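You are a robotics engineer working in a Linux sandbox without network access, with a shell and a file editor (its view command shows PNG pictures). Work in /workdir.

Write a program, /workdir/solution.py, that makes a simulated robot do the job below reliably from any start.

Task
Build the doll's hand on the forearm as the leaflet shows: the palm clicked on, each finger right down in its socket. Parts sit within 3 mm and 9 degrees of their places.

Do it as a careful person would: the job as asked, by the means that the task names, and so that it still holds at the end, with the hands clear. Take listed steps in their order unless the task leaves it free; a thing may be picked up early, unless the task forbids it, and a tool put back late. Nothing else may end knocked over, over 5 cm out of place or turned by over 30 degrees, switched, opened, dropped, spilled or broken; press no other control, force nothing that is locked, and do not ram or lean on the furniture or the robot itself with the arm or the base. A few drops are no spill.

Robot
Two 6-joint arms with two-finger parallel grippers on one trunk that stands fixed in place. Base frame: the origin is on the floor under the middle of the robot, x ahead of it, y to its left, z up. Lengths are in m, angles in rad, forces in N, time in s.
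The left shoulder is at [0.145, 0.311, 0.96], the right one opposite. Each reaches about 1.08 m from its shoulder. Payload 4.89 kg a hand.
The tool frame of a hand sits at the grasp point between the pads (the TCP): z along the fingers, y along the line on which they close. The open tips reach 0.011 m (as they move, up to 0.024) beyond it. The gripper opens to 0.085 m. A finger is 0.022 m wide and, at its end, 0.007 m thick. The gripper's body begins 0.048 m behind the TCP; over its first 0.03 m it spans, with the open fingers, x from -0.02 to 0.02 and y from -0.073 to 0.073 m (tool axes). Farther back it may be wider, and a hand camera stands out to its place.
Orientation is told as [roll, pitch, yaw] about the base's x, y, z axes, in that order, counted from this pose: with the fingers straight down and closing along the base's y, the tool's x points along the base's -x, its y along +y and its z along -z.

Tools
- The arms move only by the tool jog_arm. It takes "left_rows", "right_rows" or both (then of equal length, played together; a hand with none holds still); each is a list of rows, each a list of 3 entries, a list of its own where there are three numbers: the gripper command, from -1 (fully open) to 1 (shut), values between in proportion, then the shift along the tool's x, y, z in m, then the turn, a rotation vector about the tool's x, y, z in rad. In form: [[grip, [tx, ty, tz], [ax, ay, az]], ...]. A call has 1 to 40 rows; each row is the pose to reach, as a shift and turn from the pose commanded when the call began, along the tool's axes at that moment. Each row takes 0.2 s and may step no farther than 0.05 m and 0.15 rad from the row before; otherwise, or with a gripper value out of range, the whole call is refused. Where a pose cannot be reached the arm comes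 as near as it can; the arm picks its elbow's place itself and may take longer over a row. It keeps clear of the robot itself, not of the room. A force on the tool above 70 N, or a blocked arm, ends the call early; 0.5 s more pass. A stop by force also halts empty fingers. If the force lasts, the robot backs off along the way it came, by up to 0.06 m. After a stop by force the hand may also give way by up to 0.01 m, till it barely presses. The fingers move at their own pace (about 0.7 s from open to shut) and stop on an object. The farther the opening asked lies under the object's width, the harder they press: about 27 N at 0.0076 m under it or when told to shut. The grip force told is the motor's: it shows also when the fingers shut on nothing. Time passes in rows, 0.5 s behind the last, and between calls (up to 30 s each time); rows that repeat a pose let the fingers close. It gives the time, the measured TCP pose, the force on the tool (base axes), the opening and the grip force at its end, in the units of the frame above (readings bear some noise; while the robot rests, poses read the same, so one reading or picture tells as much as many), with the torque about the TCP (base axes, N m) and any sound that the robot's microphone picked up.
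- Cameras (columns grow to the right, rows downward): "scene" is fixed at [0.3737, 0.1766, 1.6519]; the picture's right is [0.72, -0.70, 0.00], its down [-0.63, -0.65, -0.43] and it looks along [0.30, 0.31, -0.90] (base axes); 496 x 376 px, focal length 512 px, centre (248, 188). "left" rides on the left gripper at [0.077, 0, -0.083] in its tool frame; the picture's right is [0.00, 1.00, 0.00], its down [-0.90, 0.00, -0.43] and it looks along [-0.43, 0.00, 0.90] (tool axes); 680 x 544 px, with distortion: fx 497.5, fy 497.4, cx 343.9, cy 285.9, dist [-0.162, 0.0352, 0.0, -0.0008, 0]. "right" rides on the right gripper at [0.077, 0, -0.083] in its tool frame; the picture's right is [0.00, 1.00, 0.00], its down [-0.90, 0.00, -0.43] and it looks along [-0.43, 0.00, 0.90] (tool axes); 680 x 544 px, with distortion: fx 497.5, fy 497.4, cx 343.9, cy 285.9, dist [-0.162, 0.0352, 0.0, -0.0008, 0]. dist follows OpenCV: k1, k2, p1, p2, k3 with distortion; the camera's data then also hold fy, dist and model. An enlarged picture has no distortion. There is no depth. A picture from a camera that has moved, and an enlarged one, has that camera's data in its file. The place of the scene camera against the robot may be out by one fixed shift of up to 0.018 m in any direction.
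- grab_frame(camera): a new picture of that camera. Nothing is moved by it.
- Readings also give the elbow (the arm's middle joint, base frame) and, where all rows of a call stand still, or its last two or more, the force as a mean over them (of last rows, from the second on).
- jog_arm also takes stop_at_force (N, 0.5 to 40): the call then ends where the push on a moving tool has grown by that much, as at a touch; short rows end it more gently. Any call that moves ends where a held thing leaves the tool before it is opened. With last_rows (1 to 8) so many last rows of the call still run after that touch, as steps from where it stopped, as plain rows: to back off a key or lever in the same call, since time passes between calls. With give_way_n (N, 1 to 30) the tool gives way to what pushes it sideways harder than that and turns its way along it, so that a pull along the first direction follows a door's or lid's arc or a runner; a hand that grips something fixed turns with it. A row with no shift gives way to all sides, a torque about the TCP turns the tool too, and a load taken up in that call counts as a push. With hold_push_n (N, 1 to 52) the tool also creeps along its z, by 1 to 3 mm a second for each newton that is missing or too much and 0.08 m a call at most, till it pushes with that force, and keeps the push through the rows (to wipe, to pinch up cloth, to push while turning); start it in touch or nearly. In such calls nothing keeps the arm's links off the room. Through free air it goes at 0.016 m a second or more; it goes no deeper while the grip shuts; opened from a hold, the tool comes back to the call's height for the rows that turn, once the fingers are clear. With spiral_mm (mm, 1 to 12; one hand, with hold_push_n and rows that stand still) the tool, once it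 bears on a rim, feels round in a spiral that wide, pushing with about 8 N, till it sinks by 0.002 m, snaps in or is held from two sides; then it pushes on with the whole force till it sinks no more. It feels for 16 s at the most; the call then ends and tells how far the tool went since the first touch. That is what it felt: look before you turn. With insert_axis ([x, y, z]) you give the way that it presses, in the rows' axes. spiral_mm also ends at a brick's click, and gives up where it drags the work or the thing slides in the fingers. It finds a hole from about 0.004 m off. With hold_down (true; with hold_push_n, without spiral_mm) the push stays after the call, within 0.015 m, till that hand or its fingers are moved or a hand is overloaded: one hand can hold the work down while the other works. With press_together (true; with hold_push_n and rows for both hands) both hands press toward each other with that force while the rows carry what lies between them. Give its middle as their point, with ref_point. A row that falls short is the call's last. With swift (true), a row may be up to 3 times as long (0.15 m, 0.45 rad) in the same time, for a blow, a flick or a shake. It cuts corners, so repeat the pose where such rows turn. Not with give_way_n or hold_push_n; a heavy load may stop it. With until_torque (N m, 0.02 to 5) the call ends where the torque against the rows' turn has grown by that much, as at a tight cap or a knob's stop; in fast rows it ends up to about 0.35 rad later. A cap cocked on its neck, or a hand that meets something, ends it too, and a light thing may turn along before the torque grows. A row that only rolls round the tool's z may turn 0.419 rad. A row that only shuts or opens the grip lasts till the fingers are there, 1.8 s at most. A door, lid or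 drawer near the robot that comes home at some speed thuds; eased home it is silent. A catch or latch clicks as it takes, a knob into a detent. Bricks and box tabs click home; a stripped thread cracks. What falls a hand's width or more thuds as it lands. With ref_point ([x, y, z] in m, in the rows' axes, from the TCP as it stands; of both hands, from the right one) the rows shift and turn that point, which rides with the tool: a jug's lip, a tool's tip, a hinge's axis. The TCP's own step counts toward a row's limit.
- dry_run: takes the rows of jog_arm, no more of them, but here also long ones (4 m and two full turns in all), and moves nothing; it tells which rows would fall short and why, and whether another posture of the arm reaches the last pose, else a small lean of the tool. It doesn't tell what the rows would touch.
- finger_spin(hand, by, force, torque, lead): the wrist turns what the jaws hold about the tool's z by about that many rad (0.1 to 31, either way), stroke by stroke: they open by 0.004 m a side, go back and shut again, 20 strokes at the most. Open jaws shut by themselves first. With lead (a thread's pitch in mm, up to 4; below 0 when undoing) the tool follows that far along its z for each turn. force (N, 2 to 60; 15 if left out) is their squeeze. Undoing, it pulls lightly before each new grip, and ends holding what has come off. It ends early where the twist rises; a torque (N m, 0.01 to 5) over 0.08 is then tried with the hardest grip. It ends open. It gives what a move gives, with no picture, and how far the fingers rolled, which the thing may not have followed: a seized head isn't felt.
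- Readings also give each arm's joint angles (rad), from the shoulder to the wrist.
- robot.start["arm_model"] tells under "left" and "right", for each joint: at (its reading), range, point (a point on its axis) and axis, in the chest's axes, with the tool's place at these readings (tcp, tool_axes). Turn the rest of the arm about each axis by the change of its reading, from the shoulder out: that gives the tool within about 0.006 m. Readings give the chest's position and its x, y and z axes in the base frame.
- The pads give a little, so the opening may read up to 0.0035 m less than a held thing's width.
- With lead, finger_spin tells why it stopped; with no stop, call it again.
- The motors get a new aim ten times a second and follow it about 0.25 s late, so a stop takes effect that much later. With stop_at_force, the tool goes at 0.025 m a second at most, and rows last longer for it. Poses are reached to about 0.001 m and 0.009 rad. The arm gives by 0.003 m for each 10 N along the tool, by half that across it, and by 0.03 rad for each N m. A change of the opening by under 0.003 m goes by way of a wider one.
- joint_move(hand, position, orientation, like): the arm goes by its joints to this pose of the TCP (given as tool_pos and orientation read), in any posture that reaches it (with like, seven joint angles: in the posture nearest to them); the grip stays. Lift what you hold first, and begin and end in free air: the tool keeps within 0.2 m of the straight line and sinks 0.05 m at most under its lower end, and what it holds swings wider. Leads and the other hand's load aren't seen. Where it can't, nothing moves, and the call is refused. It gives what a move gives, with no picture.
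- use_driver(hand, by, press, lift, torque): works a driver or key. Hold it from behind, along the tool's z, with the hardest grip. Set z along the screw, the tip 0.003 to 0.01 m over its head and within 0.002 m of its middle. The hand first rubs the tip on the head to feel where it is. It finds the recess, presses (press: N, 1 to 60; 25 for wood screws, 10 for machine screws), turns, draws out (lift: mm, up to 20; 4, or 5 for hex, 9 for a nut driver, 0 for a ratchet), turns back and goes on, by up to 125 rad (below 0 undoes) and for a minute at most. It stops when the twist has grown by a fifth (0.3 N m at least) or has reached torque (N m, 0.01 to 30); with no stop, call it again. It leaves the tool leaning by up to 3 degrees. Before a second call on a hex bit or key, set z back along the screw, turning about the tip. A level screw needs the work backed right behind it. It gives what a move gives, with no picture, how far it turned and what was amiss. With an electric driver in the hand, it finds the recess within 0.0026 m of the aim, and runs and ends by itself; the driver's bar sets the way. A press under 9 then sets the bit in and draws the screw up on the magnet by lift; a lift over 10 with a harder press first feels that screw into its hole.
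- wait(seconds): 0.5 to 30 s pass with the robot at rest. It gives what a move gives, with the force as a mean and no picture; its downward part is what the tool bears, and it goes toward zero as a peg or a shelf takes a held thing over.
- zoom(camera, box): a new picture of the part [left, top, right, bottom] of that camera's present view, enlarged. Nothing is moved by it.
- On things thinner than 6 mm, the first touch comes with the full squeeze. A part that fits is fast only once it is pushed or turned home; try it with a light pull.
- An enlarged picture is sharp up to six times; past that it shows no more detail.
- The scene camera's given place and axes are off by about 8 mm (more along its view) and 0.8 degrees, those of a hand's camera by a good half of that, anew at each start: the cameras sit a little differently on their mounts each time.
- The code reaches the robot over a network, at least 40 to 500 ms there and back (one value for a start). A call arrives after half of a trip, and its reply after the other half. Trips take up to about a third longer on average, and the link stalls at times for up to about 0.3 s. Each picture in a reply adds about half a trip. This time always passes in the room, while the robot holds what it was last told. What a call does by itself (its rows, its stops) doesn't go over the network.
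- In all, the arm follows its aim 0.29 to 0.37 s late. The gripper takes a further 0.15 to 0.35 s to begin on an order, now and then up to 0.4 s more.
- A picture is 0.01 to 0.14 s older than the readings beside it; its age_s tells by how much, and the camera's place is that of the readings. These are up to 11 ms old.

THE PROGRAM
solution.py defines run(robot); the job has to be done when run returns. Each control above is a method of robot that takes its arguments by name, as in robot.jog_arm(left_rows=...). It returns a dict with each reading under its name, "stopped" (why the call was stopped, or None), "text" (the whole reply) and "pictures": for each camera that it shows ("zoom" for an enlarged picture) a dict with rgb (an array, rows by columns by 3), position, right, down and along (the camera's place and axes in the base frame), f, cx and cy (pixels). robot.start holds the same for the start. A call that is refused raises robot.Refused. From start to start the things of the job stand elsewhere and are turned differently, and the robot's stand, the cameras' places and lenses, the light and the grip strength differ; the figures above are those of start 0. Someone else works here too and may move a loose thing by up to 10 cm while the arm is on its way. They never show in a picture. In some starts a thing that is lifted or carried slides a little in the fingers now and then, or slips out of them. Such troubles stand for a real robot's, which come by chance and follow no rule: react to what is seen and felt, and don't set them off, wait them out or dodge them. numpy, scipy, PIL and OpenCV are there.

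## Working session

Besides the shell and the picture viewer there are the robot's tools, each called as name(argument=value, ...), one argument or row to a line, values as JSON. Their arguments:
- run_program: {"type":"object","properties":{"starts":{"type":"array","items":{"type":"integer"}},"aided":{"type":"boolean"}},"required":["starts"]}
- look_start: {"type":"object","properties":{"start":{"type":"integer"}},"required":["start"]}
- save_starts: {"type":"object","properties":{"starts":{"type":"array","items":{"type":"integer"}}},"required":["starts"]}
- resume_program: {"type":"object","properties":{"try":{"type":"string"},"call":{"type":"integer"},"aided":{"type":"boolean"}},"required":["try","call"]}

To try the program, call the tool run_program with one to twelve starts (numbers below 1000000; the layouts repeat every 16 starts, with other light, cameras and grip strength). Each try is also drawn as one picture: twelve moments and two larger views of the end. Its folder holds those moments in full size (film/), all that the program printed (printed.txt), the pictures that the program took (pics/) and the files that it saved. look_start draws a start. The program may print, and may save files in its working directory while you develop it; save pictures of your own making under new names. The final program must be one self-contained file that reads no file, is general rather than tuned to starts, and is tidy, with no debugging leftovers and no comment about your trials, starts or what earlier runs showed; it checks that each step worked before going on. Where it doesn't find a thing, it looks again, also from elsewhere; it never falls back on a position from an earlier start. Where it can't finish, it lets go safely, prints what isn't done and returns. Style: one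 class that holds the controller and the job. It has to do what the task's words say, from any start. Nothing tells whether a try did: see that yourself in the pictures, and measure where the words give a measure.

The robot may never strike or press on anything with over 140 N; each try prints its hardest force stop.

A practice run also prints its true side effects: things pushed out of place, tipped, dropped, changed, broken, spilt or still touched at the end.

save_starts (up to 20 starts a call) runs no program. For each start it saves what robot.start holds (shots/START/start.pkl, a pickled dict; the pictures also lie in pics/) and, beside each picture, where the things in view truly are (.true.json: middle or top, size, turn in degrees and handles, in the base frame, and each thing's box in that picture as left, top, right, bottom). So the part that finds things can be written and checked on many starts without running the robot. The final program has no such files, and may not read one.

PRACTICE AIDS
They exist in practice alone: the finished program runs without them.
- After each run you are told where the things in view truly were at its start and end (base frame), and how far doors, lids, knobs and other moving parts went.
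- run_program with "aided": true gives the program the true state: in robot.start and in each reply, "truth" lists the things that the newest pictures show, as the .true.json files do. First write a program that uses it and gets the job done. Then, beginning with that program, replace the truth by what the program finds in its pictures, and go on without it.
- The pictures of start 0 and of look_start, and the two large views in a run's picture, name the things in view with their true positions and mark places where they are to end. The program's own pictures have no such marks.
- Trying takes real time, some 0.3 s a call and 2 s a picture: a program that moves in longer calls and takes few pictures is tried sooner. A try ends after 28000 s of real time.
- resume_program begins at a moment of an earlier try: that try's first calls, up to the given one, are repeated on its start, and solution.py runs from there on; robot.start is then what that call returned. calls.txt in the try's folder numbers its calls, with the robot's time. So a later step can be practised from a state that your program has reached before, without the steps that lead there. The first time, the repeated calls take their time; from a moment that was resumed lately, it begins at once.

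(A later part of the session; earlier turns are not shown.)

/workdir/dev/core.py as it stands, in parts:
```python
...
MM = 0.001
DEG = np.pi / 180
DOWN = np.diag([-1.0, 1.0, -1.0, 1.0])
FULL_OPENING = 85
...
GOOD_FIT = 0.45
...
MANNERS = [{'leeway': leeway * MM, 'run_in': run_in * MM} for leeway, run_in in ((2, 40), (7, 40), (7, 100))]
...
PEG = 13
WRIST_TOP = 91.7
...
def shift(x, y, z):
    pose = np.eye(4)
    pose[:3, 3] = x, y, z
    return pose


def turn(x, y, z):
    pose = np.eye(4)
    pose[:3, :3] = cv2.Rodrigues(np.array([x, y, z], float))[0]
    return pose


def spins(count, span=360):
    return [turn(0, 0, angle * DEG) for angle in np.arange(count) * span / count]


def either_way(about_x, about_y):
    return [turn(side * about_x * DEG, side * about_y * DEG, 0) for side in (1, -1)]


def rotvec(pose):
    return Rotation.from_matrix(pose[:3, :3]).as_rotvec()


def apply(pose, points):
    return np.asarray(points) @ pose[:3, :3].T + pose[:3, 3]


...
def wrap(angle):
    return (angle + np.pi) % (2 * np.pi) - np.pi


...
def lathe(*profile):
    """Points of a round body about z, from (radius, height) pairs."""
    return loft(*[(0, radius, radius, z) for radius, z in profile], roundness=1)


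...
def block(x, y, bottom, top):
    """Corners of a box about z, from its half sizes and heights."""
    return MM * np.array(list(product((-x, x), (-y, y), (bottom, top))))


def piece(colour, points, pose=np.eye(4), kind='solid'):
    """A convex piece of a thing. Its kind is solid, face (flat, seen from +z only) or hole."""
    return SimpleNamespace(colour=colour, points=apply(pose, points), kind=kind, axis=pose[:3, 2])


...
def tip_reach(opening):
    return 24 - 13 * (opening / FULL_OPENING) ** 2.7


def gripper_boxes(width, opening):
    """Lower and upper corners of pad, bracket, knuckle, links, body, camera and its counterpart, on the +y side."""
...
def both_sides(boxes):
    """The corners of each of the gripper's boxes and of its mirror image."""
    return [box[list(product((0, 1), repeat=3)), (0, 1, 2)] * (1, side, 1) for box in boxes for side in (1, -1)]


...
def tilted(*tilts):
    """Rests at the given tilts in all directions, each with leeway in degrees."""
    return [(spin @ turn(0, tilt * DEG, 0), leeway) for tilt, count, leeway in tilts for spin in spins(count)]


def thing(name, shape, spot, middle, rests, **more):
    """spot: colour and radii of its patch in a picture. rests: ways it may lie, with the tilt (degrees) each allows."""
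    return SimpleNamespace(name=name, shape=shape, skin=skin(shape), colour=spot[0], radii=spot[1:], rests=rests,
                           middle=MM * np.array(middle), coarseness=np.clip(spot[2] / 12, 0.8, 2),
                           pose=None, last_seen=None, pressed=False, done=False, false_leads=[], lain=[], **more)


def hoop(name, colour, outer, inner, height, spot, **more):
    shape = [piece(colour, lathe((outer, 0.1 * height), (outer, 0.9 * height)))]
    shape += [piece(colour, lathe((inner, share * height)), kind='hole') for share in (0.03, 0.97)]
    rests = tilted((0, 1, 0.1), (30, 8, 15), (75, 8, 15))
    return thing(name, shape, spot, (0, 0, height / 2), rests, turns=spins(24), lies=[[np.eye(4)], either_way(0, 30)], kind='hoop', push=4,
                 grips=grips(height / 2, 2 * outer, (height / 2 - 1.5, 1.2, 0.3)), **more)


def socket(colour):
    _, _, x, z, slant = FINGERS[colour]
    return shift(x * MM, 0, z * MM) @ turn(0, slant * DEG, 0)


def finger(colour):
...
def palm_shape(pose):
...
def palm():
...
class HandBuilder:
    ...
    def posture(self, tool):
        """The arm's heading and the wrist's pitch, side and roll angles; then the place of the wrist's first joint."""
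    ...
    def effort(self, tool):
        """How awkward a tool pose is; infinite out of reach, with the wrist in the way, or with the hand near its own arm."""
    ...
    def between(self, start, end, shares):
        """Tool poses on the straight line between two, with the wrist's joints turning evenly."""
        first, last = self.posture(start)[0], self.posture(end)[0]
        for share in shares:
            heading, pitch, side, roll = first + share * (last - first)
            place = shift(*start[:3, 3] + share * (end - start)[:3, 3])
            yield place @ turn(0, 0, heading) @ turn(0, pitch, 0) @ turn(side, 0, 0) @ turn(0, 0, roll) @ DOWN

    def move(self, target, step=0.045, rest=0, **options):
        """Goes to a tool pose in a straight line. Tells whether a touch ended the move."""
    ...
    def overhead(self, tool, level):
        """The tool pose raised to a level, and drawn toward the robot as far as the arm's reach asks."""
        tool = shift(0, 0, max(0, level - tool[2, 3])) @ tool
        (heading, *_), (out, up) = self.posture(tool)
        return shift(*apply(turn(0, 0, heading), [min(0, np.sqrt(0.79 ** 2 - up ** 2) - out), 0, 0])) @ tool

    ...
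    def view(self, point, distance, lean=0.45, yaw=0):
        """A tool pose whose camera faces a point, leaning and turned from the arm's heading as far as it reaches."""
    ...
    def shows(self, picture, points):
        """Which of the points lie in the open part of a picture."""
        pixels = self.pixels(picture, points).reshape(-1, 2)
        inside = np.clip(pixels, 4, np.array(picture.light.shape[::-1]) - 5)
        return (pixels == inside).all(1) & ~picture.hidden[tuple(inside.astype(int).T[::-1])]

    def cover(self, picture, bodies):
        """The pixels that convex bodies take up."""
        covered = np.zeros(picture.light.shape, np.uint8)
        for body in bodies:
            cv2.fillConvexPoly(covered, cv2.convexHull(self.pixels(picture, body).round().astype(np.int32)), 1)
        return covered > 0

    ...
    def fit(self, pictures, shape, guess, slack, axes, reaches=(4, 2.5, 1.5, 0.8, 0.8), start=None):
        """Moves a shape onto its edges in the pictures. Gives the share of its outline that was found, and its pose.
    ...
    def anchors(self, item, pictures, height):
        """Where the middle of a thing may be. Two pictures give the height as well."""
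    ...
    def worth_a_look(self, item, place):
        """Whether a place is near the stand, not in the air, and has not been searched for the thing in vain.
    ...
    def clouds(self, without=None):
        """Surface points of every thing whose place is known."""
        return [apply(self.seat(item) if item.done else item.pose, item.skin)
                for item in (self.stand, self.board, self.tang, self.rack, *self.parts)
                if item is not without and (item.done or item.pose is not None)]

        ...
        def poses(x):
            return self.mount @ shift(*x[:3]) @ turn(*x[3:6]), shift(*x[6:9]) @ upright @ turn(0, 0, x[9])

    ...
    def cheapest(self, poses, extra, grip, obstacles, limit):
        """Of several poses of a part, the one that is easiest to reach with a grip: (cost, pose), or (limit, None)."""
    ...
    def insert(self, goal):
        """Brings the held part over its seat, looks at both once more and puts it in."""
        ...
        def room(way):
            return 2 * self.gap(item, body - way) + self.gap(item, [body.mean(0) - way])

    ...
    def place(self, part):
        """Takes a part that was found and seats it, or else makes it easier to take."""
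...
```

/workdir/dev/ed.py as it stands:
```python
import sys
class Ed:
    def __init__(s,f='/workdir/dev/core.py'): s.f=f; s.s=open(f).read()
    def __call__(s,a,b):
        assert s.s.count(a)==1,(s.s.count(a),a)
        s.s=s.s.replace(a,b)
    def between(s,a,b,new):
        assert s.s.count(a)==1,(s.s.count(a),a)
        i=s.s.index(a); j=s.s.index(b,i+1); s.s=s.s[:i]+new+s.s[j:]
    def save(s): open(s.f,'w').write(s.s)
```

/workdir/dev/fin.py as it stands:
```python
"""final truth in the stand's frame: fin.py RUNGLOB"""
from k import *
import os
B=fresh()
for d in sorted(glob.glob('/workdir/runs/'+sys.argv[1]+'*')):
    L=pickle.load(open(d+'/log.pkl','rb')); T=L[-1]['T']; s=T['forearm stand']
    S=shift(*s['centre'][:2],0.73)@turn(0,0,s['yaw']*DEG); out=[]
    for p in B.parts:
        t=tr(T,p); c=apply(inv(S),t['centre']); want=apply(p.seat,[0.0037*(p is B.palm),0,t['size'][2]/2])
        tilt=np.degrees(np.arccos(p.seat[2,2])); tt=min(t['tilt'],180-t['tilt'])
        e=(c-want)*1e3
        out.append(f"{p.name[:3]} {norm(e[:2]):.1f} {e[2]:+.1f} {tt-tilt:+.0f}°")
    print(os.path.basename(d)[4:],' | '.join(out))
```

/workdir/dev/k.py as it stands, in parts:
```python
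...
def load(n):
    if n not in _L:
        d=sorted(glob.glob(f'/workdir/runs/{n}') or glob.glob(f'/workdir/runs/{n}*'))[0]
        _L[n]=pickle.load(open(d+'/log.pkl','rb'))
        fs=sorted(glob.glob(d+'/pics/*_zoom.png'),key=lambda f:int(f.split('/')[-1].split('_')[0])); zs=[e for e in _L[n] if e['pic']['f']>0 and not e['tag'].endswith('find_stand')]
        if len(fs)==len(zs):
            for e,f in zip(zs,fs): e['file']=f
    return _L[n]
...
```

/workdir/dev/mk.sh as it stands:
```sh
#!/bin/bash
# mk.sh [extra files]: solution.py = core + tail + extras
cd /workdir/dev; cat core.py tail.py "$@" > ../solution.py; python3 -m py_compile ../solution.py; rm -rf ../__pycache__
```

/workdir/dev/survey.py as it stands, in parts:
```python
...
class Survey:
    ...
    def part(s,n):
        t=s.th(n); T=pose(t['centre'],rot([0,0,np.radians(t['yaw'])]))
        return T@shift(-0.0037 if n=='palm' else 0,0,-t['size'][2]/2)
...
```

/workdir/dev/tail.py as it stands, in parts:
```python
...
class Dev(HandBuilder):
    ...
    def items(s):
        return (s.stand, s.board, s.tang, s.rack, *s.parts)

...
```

View /workdir/v/a.png

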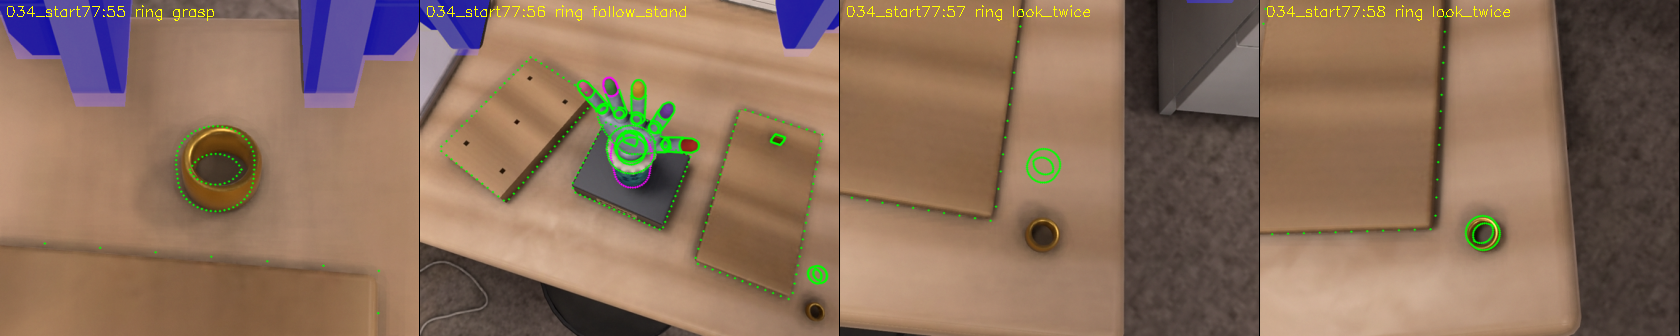

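```bash
cd /workdir/dev; cp core.py core_034.py; awk 'length>125 {print FILENAME":"NR": "length}' core.py | wc -l; awk 'length>130 {print NR": "$0}' core.py; python3 -m pyflakes core.py 2>&1 | head; for r in 019 02 031; do python3 fin.py $r 2>/dev/null; done | grep -E " -[1-9]\.[0-9] " | cut -c1-200 | head -5
```

```text
28
143:     for facing, lean, (aside, depth), gap in product(facings, leans, holds, [gap for gap in (5, 2.5) if width + 2 * gap <= FULL_OPENING]):
147:         ways.append(SimpleNamespace(pose=pose, width=width, opening=width + 2 * gap, boxes=boxes, corners=np.vstack(both_sides(boxes)),
148:                                     cost=cost + abs(lean) / 20 + abs(aside) / 8 + 2 * (depths[0] / depth) ** 0.5 + 5 / gap, **MANNERS[0]))
168:     return thing(name, shape, spot, (0, 0, height / 2), rests, turns=spins(24), lies=[[np.eye(4)], either_way(0, 30)], kind='hoop', push=4,
240:                           grips=grips(15, 80, (3,), [shift(0, y * MM, 0) @ side for y in range(-60, 61, 15) for side in spins(4)[1::2]],
606:             filled &= ~self.cover(picture, [apply(pose, p.points) for p in item.shape if p.kind == 'solid' and p.colour != item.colour])
672:         rest = turn(0, 0, heading) @ turn(0, square if abs(tilt - square) < (12 if part.kind == 'hoop' else 3.5) * DEG else tilt, 0)
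847:                 poses += [pose for _, pose in sorted(fits, key=first) if self.shows(picture, apply(pose, base.points)).mean() > 0.7][-3:]
916:         for pose in (tool, (tool + back) / 2, shift(*way) @ tool, *(shift(0, 0, up) @ low for up in (0, 0.035, 0.07, 0.1, 0.13) for low in (out, back))):
935:                 cost = costs[i] + extra(tools[i]) + 0.1 * (self.effort(back) + self.effort(self.overhead(back, self.bench + 0.26)))
999:         ranked = [self.cheapest([shift(*spot) @ spin for spin in spins(24)], lambda tool: 0, leaning, obstacles, np.inf) for spot in spots
1074:         quality, pose = max((self.fit([picture], part.shape, pose, (0.05, 0.3, 4, 0.5, 2, 0.5) if part is self.palm else (0.05, 0.3, 4, 0.2, 0.2, 0.2), axes, (3, 2, 1.2, 0.8, 0.8),
1168:         ways = [way for way in ways if self.gap(item, fixed - way) > min(MM, self.gap(item, fixed)) and room(way) > room(0) + 0.025]
1197:         near = [(self.gap(item, body) / wanted, item) for item, wanted in ((self.stand, 0.05), (self.rack, 0.025)) if item.pose is not None]
1220:                 problem = pictures, [p for p in part.shape if p.kind != 'hole'], seat, (0.7, 0.7, 5, 4, 4, 2), seat @ shift(0, 0, 6 * MM)
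python3.13: No module named pyflakes
```

```bash
cd /workdir/dev; awk 'length>120 && length<=130 {print NR": "$0}' core.py
```

```text
128:     return MM * np.array([((-11, near, tip - 38), (11, far + 6.5, tip)), ((-7.5, near + 6, -30), (7.5, far + 13.5, tip - 6)),
179:     shape = [piece(colour, lathe((r, length - 11.1), (0.98 * r, length - 5), (0.71 * r, length - 1.5), (0.27 * r, length))),
184:         ways += grips(height, 2 * r, (7, 3, 1.5), cost=3, leans=[lean for lean in range(-165, 166, 15) if abs(lean) > 30])
185:     ways += grips(length / 2, length, (3, 1.7), [turn(0, 0, 90 * DEG) @ end for end in either_way(90, 0)], cost=6, leans=[0])
186:     return thing(colour + ' finger', shape, (colour, 0, 5, 9), (0, 0, length - 6), rests, turns=spins(24), kind='finger',
208:                  grips=ways, lies=[[np.eye(4)], either_way(90, 0), either_way(120, 0), either_way(55, 0)], push=18, entry=15 * MM,
239:         self.rack = thing('rack', [piece('board', block(40, 65, 0, 20))], ('board', 0, 60, 80), (0, 0, 20), flat, slid=0,
242:         self.cuff = hoop('cuff', 'plain', 19, 12.35, 10, ('plain', 12, 19, 23), seat=shift(0, 0, 73.6 * MM), entry=33 * MM)
259:         reply = self.robot.jog_arm(left_rows=[[self.grip, s[:3, 3].tolist(), rotvec(s).tolist()] for s in steps], **options)
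285:         """Whether the wrist's housings stay off the bench, the doll's hand and the leaflet that leans back behind it."""
295:         """How awkward a tool pose is; infinite out of reach, with the wrist in the way, or with the hand near its own arm."""
321:         rows = int(1.3 * max(norm((target - self.aim)[:3, 3]) / step, (angle[0] + angle[3] + norm(angle[1:3])) / 0.135)) + 1
323:             return any(self.move(pose, step, rest, **options) for pose in list(self.between(self.aim, target, (0.5, 1))))
380:         easy = np.r_[self.shoulder[:2] + 0.65 * (point - self.shoulder)[:2] / norm((point - self.shoulder)[:2]), self.bench]
408:         middle = np.clip(self.lens['f'] * ray + [self.lens['cx'], self.lens['cy']], size / 2 / zoom, size - size / 2 / zoom)
479:                                    tuple(((high - low) / cell).astype(int) + 1), flags=cv2.INTER_LINEAR | cv2.WARP_INVERSE_MAP)
502:             if seen[:, 2].min() < 0.02 or part.kind == 'face' and view[:3, :3] @ part.axis @ middle > -0.25 * norm(middle):
567:             noise = np.concatenate([np.full(len(r), max(0.25 * reach * MM, 0.7 * norm(eye[:3, 3]) / f)) for r, eye, f in rows])
610:         inside, outside = (colour[where & free].sum() / (1 + (where & free).sum()) for where in (filled, around & ~filled))
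635:                 quality, pose = max([(quality, pose)] + [self.fit(*problem, reaches[3:], tip) for tip in tips], key=first)
653:         """Tries a thing on each likely patch. Gives the best pose, or None. A rival of like colour must not fit better."""
658:         for anchor in self.anchors(item, pictures[:1] if item.colour == 'board' else pictures, self.bench + item.middle[2]):
684:         return [item for item in (self.board, self.tang, self.rack, *self.parts) if item.pose is not None and not item.done]
701:         """The picture for finding loose parts: without the stand, and with large things that are not wood marked as clutter."""
743:         """Two pictures of a point from where the least is in the way, a little apart: to both sides of a lying finger."""
762:         grid = [np.r_[place[:2], self.bench] for place in [likely] + sorted(grid, key=lambda place: norm((place - likely)[:2]))]
785:         for distance, lean, yaw in ((0.24, 0.1, 0), (0.2, 0.1, -1.2), (0.22, 0.75, -1.2), (0.2, 0.75, 1.2), (0.22, 0.1, 1.2)):
789:                 quality, pose = self.fit(pictures[-1:], self.stand.shape, shift(*miss) @ self.stand.pose, (15, 15, 15, 1, 1, 3),
806:             upright = shift(*self.stand.pose[:3, 3]) @ turn(0, 0, np.arctan2(self.stand.pose[1, 0], self.stand.pose[0, 0]))
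807:             self.mount, self.stand.pose = poses(least_squares(misses, np.zeros(10), loss='soft_l1', f_scale=0.15, x_scale=MM).x)
809:         if min(self.fit([p], self.stand.shape, self.stand.pose, [0.01] * 6, shift(*top), [0.8])[0] for p in pictures) < 0.35:
815:         return wrap(np.arctan2(self.stand.pose[1, 1], self.stand.pose[0, 1]) - self.posture(self.stand.pose @ DOWN)[0][0])
846:                 fits = [self.fit([picture], [base], guess, on_level(15), guess, np.geomspace(25, 1, 8)) for guess in guesses]
867:                     item.pose = pose if quality > 0.8 * GOOD_FIT and self.worth_a_look(item, apply(pose, item.middle)) else None
872:             if item in self.fingers and item.pose is not None and item.pose[2, 2] > 0.99 and item.pose[2, 3] < self.bench + 0.02:
992:         """Frames on free spots of the bench, board and rack, with x toward the side from which the gripper can lean in."""
1098:         """Presses the held part toward its seat, and feels for the way in if it meets a rim. Tells whether it went in."""
1158:         """Slides the stand or the rack away from a part, but not far from its own place. Tells whether that could be done."""
1172:         obstacles = np.vstack([apply(item.pose, item.skin * [0.87, 0.87, 1]), *self.clouds(item), fixed - way / 2, fixed - way])
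1221:                 quality, pose = max((self.fit(*problem, np.geomspace(4, part.coarseness, 5), seat @ shift(0, 0, height * MM))
1250:         """How the ring is tipped on its seat, as a rotation vector, from how it leans to the side in two close pictures."""
```

```bash
cd /workdir/dev; cat > /tmp/e.py <<'E'
import sys; sys.path.insert(0,'/workdir/dev')
from ed import Ed
e=Ed()
e.between("    return MM * np.array([((-11, near","def both_sides",'''    return MM * np.array([((-11, near, tip - 38), (11, far + 6.5, tip)),
                          ((-7.5, near + 6, -30), (7.5, far + 13.5, tip - 6)),
                          ((-15, near, -38), (15, far + 33, tip - 40)), ((-20, -1, -100), (20, 64 + far / 5, -36)),
                          ((-38, -1, -260), (38, 25, -95)), ((-25, -1, -260), (25, 39, -95)),
                          ((30, -1, -125), (99, 15, -80)), ((-54, -1, -122), (-30, 15, -81))])


''')
e.between("    ways = []\n    for facing, lean","def tilted",'''    gaps = [gap for gap in (5, 2.5) if width + 2 * gap <= FULL_OPENING]
    ways = []
    for facing, lean, (aside, depth), gap in product(facings, leans, holds, gaps):
        pose = shift(0, 0, height * MM) @ facing @ turn(0, lean * DEG, 0) @ DOWN
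        pose = pose @ shift(aside * MM, 0, (depth - tip_reach(width)) * MM)
        boxes = gripper_boxes(width, width + 2 * gap)
        total = cost + abs(lean) / 20 + abs(aside) / 8 + 2 * (depths[0] / depth) ** 0.5 + 5 / gap
        ways.append(SimpleNamespace(pose=pose, width=width, opening=width + 2 * gap, boxes=boxes,
                                    corners=np.vstack(both_sides(boxes)), cost=total, **MANNERS[0]))
    return ways


''')
e('''    return thing(name, shape, spot, (0, 0, height / 2), rests, turns=spins(24), lies=[[np.eye(4)], either_way(0, 30)], kind='hoop', push=4,
''','''    return thing(name, shape, spot, (0, 0, height / 2), rests, kind='hoop', push=4,
                 turns=spins(24), lies=[[np.eye(4)], either_way(0, 30)],
''')
e.between("    shape = [piece(colour, lathe((r, length","def palm_shape",'''    tip = lathe((r, length - 11.1), (0.98 * r, length - 5), (0.71 * r, length - 1.5), (0.27 * r, length))
    shape = [piece(colour, tip), piece('plain', lathe((1.04 * r, PEG), (1.08 * r, length - 11.1)))]
    rests = tilted((0, 1, 2), (25, 8, 15), (55, 14, 15), (90, 20, 15), (125, 14, 15), (155, 8, 15))
    ways = grips(length - 8, 2 * r, (7, 3, 1.5))
    from_the_side = [lean for lean in range(-165, 166, 15) if abs(lean) > 30]
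    for height in (length / 2 + 4, PEG + 5, PEG):
        ways += grips(height, 2 * r, (7, 3, 1.5), cost=3, leans=from_the_side)
    by_the_ends = [turn(0, 0, 90 * DEG) @ end for end in either_way(90, 0)]
    ways += grips(length / 2, length, (3, 1.7), by_the_ends, cost=6, leans=[0])
    return thing(colour + ' finger', shape, (colour, 0, 5, 9), (0, 0, length - 6), rests, kind='finger', push=9,
                 turns=spins(24), lies=[either_way(0, tilt) for tilt in (90, 120, 60, 145)], grips=ways,
                 entry=PEG * MM, seat=shift(0, 0, WRIST_TOP * MM) @ socket(colour) @ shift(0, 0, -PEG * MM))


''')
e.between("    return thing('palm'","class Setback",'''    return thing('palm', palm_shape(np.eye(4)), ('plain', 0, 25, 33), (3, 0, 27), rests, kind='palm', push=18,
                 turns=spins(1), lies=[[np.eye(4)], either_way(90, 0), either_way(120, 0), either_way(55, 0)],
                 grips=ways, entry=15 * MM, seat=shift(0, 0, WRIST_TOP * MM))


''')
e.between("        self.rack = thing('rack'","        self.palm = palm()",'''        across = [shift(0, y * MM, 0) @ side for y in range(-60, 61, 15) for side in spins(4)[1::2]]
        self.rack = thing('rack', [piece('board', block(40, 65, 0, 20))], ('board', 0, 60, 80), (0, 0, 20), flat,
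                          grips=grips(15, 80, (3,), across, leans=range(-45, 46, 15), off_centre=False), slid=0)
        self.cuff = hoop('cuff', 'plain', 19, 12.35, 10, ('plain', 12, 19, 23), entry=33 * MM,
                         seat=shift(0, 0, 73.6 * MM))
''')
e('''        reply = self.robot.jog_arm(left_rows=[[self.grip, s[:3, 3].tolist(), rotvec(s).tolist()] for s in steps], **options)
''','''        rows = [[self.grip, step[:3, 3].tolist(), rotvec(step).tolist()] for step in steps]
        reply = self.robot.jog_arm(left_rows=rows, **options)
''')
e("Whether the wrist's housings stay off the bench, the doll's hand and the leaflet that leans back behind it.","Whether the wrist's housings stay off the bench, the doll's hand and the leaflet behind it.")
e("How awkward a tool pose is; infinite out of reach, with the wrist in the way, or with the hand near its own arm.","How awkward a tool pose is; infinite out of reach, or where the wrist or the camera would hit something.")
e('''        rows = int(1.3 * max(norm((target - self.aim)[:3, 3]) / step, (angle[0] + angle[3] + norm(angle[1:3])) / 0.135)) + 1
        if rows + rest > 40:
            return any(self.move(pose, step, rest, **options) for pose in list(self.between(self.aim, target, (0.5, 1))))
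''','''        turning = angle[0] + angle[3] + norm(angle[1:3])
        rows = int(1.3 * max(norm((target - self.aim)[:3, 3]) / step, turning / 0.135)) + 1
        if rows + rest > 40:
            halves = list(self.between(self.aim, target, (0.5, 1)))
            return any(self.move(pose, step, rest, **options) for pose in halves)
''')
e('''        first, last = self.posture(start)[0], self.posture(end)[0]
''','''        before, after = self.posture(start)[0], self.posture(end)[0]
''')
e("= first + share * (last - first)","= before + share * (after - before)")
e('''        easy = np.r_[self.shoulder[:2] + 0.65 * (point - self.shoulder)[:2] / norm((point - self.shoulder)[:2]), self.bench]
''','''        outward = (point - self.shoulder)[:2]
        easy = np.r_[self.shoulder[:2] + 0.65 * outward / norm(outward), self.bench]
''')
e('''        middle = np.clip(self.lens['f'] * ray + [self.lens['cx'], self.lens['cy']], size / 2 / zoom, size - size / 2 / zoom)
        box = np.r_[middle - size / 2 / zoom, middle + size / 2 / zoom].round()''','''        half = size / 2 / zoom
        middle = np.clip(self.lens['f'] * ray + [self.lens['cx'], self.lens['cy']], half, size - half)
        box = np.r_[middle - half, middle + half].round()''')
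e('''                                   tuple(((high - low) / cell).astype(int) + 1), flags=cv2.INTER_LINEAR | cv2.WARP_INVERSE_MAP)''',
'''                                   tuple(((high - low) / cell).astype(int) + 1),
                                   flags=cv2.INTER_LINEAR | cv2.WARP_INVERSE_MAP)''')
e('''            if seen[:, 2].min() < 0.02 or part.kind == 'face' and view[:3, :3] @ part.axis @ middle > -0.25 * norm(middle):
''','''            turned_away = part.kind == 'face' and view[:3, :3] @ part.axis @ middle > -0.25 * norm(middle)
            if seen[:, 2].min() < 0.02 or turned_away:
''')
e('''0.7 * norm(eye[:3, 3]) / f)) for r, eye, f in rows])''','''0.7 * norm(eye[:3, 3]) / f))
                                    for r, eye, f in rows])''')
e('''            filled &= ~self.cover(picture, [apply(pose, p.points) for p in item.shape if p.kind == 'solid' and p.colour != item.colour])
''','''            others = [p for p in item.shape if p.kind == 'solid' and p.colour != item.colour]
            filled &= ~self.cover(picture, [apply(pose, p.points) for p in others])
''')
e('''(1 + (where & free).sum()) for where in (filled, around & ~filled))''','''(1 + (where & free).sum())
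                           for where in (filled, around & ~filled))''')
e('''                quality, pose = max([(quality, pose)] + [self.fit(*problem, reaches[3:], tip) for tip in tips], key=first)
''','''                fits = [self.fit(*problem, reaches[3:], tip) for tip in tips]
                quality, pose = max([(quality, pose), *fits], key=first)
''')
e("Tries a thing on each likely patch. Gives the best pose, or None. A rival of like colour must not fit better.","The best pose of a thing on any likely patch, or None. A rival of like colour must not fit better.")
e('''        for anchor in self.anchors(item, pictures[:1] if item.colour == 'board' else pictures, self.bench + item.middle[2]):
''','''        views = pictures[:1] if item.colour == 'board' else pictures
        for anchor in self.anchors(item, views, self.bench + item.middle[2]):
''')
e('''        rest = turn(0, 0, heading) @ turn(0, square if abs(tilt - square) < (12 if part.kind == 'hoop' else 3.5) * DEG else tilt, 0)
''','''        if abs(tilt - square) < (12 if part.kind == 'hoop' else 3.5) * DEG:
            rest = turn(0, 0, heading) @ turn(0, square, 0)
        else:
            rest = turn(0, 0, heading) @ turn(0, tilt, 0)
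''')
e('''self.rack, *self.parts) if item.pose is not None and not item.done]''','''self.rack, *self.parts)
                if item.pose is not None and not item.done]''')
e("The picture for finding loose parts: without the stand, and with large things that are not wood marked as clutter.","The picture for finding loose parts: the stand is left out, and large things not of wood are clutter.")
e("Two pictures of a point from where the least is in the way, a little apart: to both sides of a lying finger.","Two pictures of a point, a little apart (across a lying finger), from where the least is in the way.")
e('''        grid = [np.r_[place[:2], self.bench] for place in [likely] + sorted(grid, key=lambda place: norm((place - likely)[:2]))]
''','''        grid.sort(key=lambda place: norm((place - likely)[:2]))
        grid = [np.r_[place[:2], self.bench] for place in [likely] + grid]
''')
e('''        for distance, lean, yaw in ((0.24, 0.1, 0), (0.2, 0.1, -1.2), (0.22, 0.75, -1.2), (0.2, 0.75, 1.2), (0.22, 0.1, 1.2)):
''','''        sides = (0.24, 0.1, 0), (0.2, 0.1, -1.2), (0.22, 0.75, -1.2), (0.2, 0.75, 1.2), (0.22, 0.1, 1.2)
        for distance, lean, yaw in sides:
''')
e('''shift(*miss) @ self.stand.pose, (15, 15, 15, 1, 1, 3),
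                                         shift(*top), (16''','''shift(*miss) @ self.stand.pose,
                                         (15, 15, 15, 1, 1, 3), shift(*top), (16''')
e('''            upright = shift(*self.stand.pose[:3, 3]) @ turn(0, 0, np.arctan2(self.stand.pose[1, 0], self.stand.pose[0, 0]))
            self.mount, self.stand.pose = poses(least_squares(misses, np.zeros(10), loss='soft_l1', f_scale=0.15, x_scale=MM).x)
''','''            upright = shift(*self.stand.pose[:3, 3]) @ turn(0, 0, bearing(self.stand.pose[:3, 0]))
            solution = least_squares(misses, np.zeros(10), loss='soft_l1', f_scale=0.15, x_scale=MM)
            self.mount, self.stand.pose = poses(solution.x)
''')
e('''def on_level(slack):''','''def bearing(direction):
    return np.arctan2(direction[1], direction[0])


def on_level(slack):''')
e('''        if min(self.fit([p], self.stand.shape, self.stand.pose, [0.01] * 6, shift(*top), [0.8])[0] for p in pictures) < 0.35:
''','''        if any(self.fit([picture], self.stand.shape, self.stand.pose, [0.01] * 6, shift(*top), [0.8])[0] < 0.35
               for picture in pictures):
''')
e("wrap(np.arctan2(self.stand.pose[1, 1], self.stand.pose[0, 1]) - ","wrap(bearing(self.stand.pose[:3, 1]) - ")
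e("np.arctan2(part.pose[1, 2], part.pose[0, 2]) if lying","bearing(part.pose[:3, 2]) if lying")
e("heading, tilt = np.arctan2(pose[1, 2], pose[0, 2]),","heading, tilt = bearing(pose[:3, 2]),")
e('''                fits = [self.fit([picture], [base], guess, on_level(15), guess, np.geomspace(25, 1, 8)) for guess in guesses]
                poses += [pose for _, pose in sorted(fits, key=first) if self.shows(picture, apply(pose, base.points)).mean() > 0.7][-3:]
''','''                fits = [self.fit([picture], [base], guess, on_level(15), guess, np.geomspace(25, 1, 8))
                        for guess in guesses]
                poses += [pose for _, pose in sorted(fits, key=first)
                          if self.shows(picture, apply(pose, base.points)).mean() > 0.7][-3:]
''')
e('''                    item.pose = pose if quality > 0.8 * GOOD_FIT and self.worth_a_look(item, apply(pose, item.middle)) else None
''','''                    there = quality > 0.8 * GOOD_FIT and self.worth_a_look(item, apply(pose, item.middle))
                    item.pose = pose if there else None
''')
e('''            if item in self.fingers and item.pose is not None and item.pose[2, 2] > 0.99 and item.pose[2, 3] < self.bench + 0.02:
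''','''            upright = item in self.fingers and item.pose is not None and item.pose[2, 2] > 0.99
            if upright and item.pose[2, 3] < self.bench + 0.02:
''')
e('''        for pose in (tool, (tool + back) / 2, shift(*way) @ tool, *(shift(0, 0, up) @ low for up in (0, 0.035, 0.07, 0.1, 0.13) for low in (out, back))):
''','''        rising = (shift(0, 0, up) @ low for up in (0, 0.035, 0.07, 0.1, 0.13) for low in (out, back))
        for pose in (tool, (tool + back) / 2, shift(*way) @ tool, *rising):
''')
e('''                cost = costs[i] + extra(tools[i]) + 0.1 * (self.effort(back) + self.effort(self.overhead(back, self.bench + 0.26)))
''','''                approach = self.effort(back) + self.effort(self.overhead(back, self.bench + 0.26))
                cost = costs[i] + extra(tools[i]) + 0.1 * approach
''')
e("Frames on free spots of the bench, board and rack, with x toward the side from which the gripper can lean in.","Frames on free spots of the bench, board and rack, with x toward where the gripper can lean in from.")
e('''        ranked = [self.cheapest([shift(*spot) @ spin for spin in spins(24)], lambda tool: 0, leaning, obstacles, np.inf) for spot in spots
''','''        ranked = [self.cheapest([shift(*spot) @ spin for spin in spins(24)], lambda tool: 0, leaning, obstacles, np.inf)
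                  for spot in spots
''')
e.between("        quality, pose = max((self.fit([picture], part.shape, pose, (0.05","        if quality > 0.3:\n            self.held.pose",'''        slack = (0.05, 0.3, 4, 0.5, 2, 0.5) if part is self.palm else (0.05, 0.3, 4, 0.2, 0.2, 0.2)
        starts = [axes @ shift(0, 0, slid * MM) @ inv(axes) @ pose for slid in (0, 4, 8)]
        quality, pose = max((self.fit([picture], part.shape, pose, slack, axes, (3, 2, 1.2, 0.8, 0.8), start)
                             for start in starts), key=first)
''')
e("Presses the held part toward its seat, and feels for the way in if it meets a rim. Tells whether it went in.","Presses the held part toward its seat, feeling for the way in at a rim. Tells whether it went in.")
e("Slides the stand or the rack away from a part, but not far from its own place. Tells whether that could be done.","Slides the stand or the rack away from a part, not far from its own place. Tells whether it could.")
e('''        ways = [way for way in ways if self.gap(item, fixed - way) > min(MM, self.gap(item, fixed)) and room(way) > room(0) + 0.025]
''','''        ways = [way for way in ways
                if self.gap(item, fixed - way) > min(MM, self.gap(item, fixed)) and room(way) > room(0) + 0.025]
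''')
e('''        obstacles = np.vstack([apply(item.pose, item.skin * [0.87, 0.87, 1]), *self.clouds(item), fixed - way / 2, fixed - way])
''','''        core = apply(item.pose, item.skin * [0.87, 0.87, 1])
        obstacles = np.vstack([core, *self.clouds(item), fixed - way / 2, fixed - way])
''')
e('''((self.stand, 0.05), (self.rack, 0.025)) if item.pose is not None]''','''((self.stand, 0.05), (self.rack, 0.025))
                if item.pose is not None]''')
e.between("                problem = pictures, [p for p in part.shape if p.kind != 'hole']","                part.pose = pose if quality > (0.15",'''                shape = [p for p in part.shape if p.kind != 'hole']
                problem = pictures, shape, seat, (0.7, 0.7, 5, 4, 4, 2), seat @ shift(0, 0, 6 * MM)
                reaches = np.geomspace(4, part.coarseness, 5)
                quality, pose = max((self.fit(*problem, reaches, seat @ shift(0, 0, height * MM))
                                     for height in (0, 6, 12)), key=first)
''')
e("How the ring is tipped on its seat, as a rotation vector, from how it leans to the side in two close pictures.","How the ring is tipped on its seat, as a rotation vector, from its sideways lean in two close pictures.")
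e("np.linspace(5.5, 8, 10)","np.linspace(6, 8, 10)")
e("except (Setback, self.robot.Refused) as trouble:","except (Setback, self.robot.Refused, ValueError, cv2.error) as trouble:")
e.save()
E
python3 /tmp/e.py; awk 'length>120 {print NR": "$0}' core.py; python3 - <<'E'
import core, core_034, numpy as np, pickle
class F:
    start=pickle.load(open('/workdir/shots/0/start.pkl','rb'))
a,b=core.HandBuilder(F()),core_034.HandBuilder(F())
def same(x,y):
    if isinstance(x,np.ndarray): return np.array_equal(x,y)
    if isinstance(x,(list,tuple)): return len(x)==len(y) and all(same(p,q) for p,q in zip(x,y))
    if hasattr(x,'__dict__'): return set(vars(x))==set(vars(y)) and all(same(v,vars(y)[k]) for k,v in vars(x).items())
    return x==y
print([same(p,q) for p,q in zip([a.stand,a.board,a.tang,a.rack,*a.parts],[b.stand,b.board,b.tang,b.rack,*b.parts])])
E
./mk.sh; wc -l core.py
```

```text
[True, True, True, True, True, True, True, True, True, True, True, True]
1402 core.py
```

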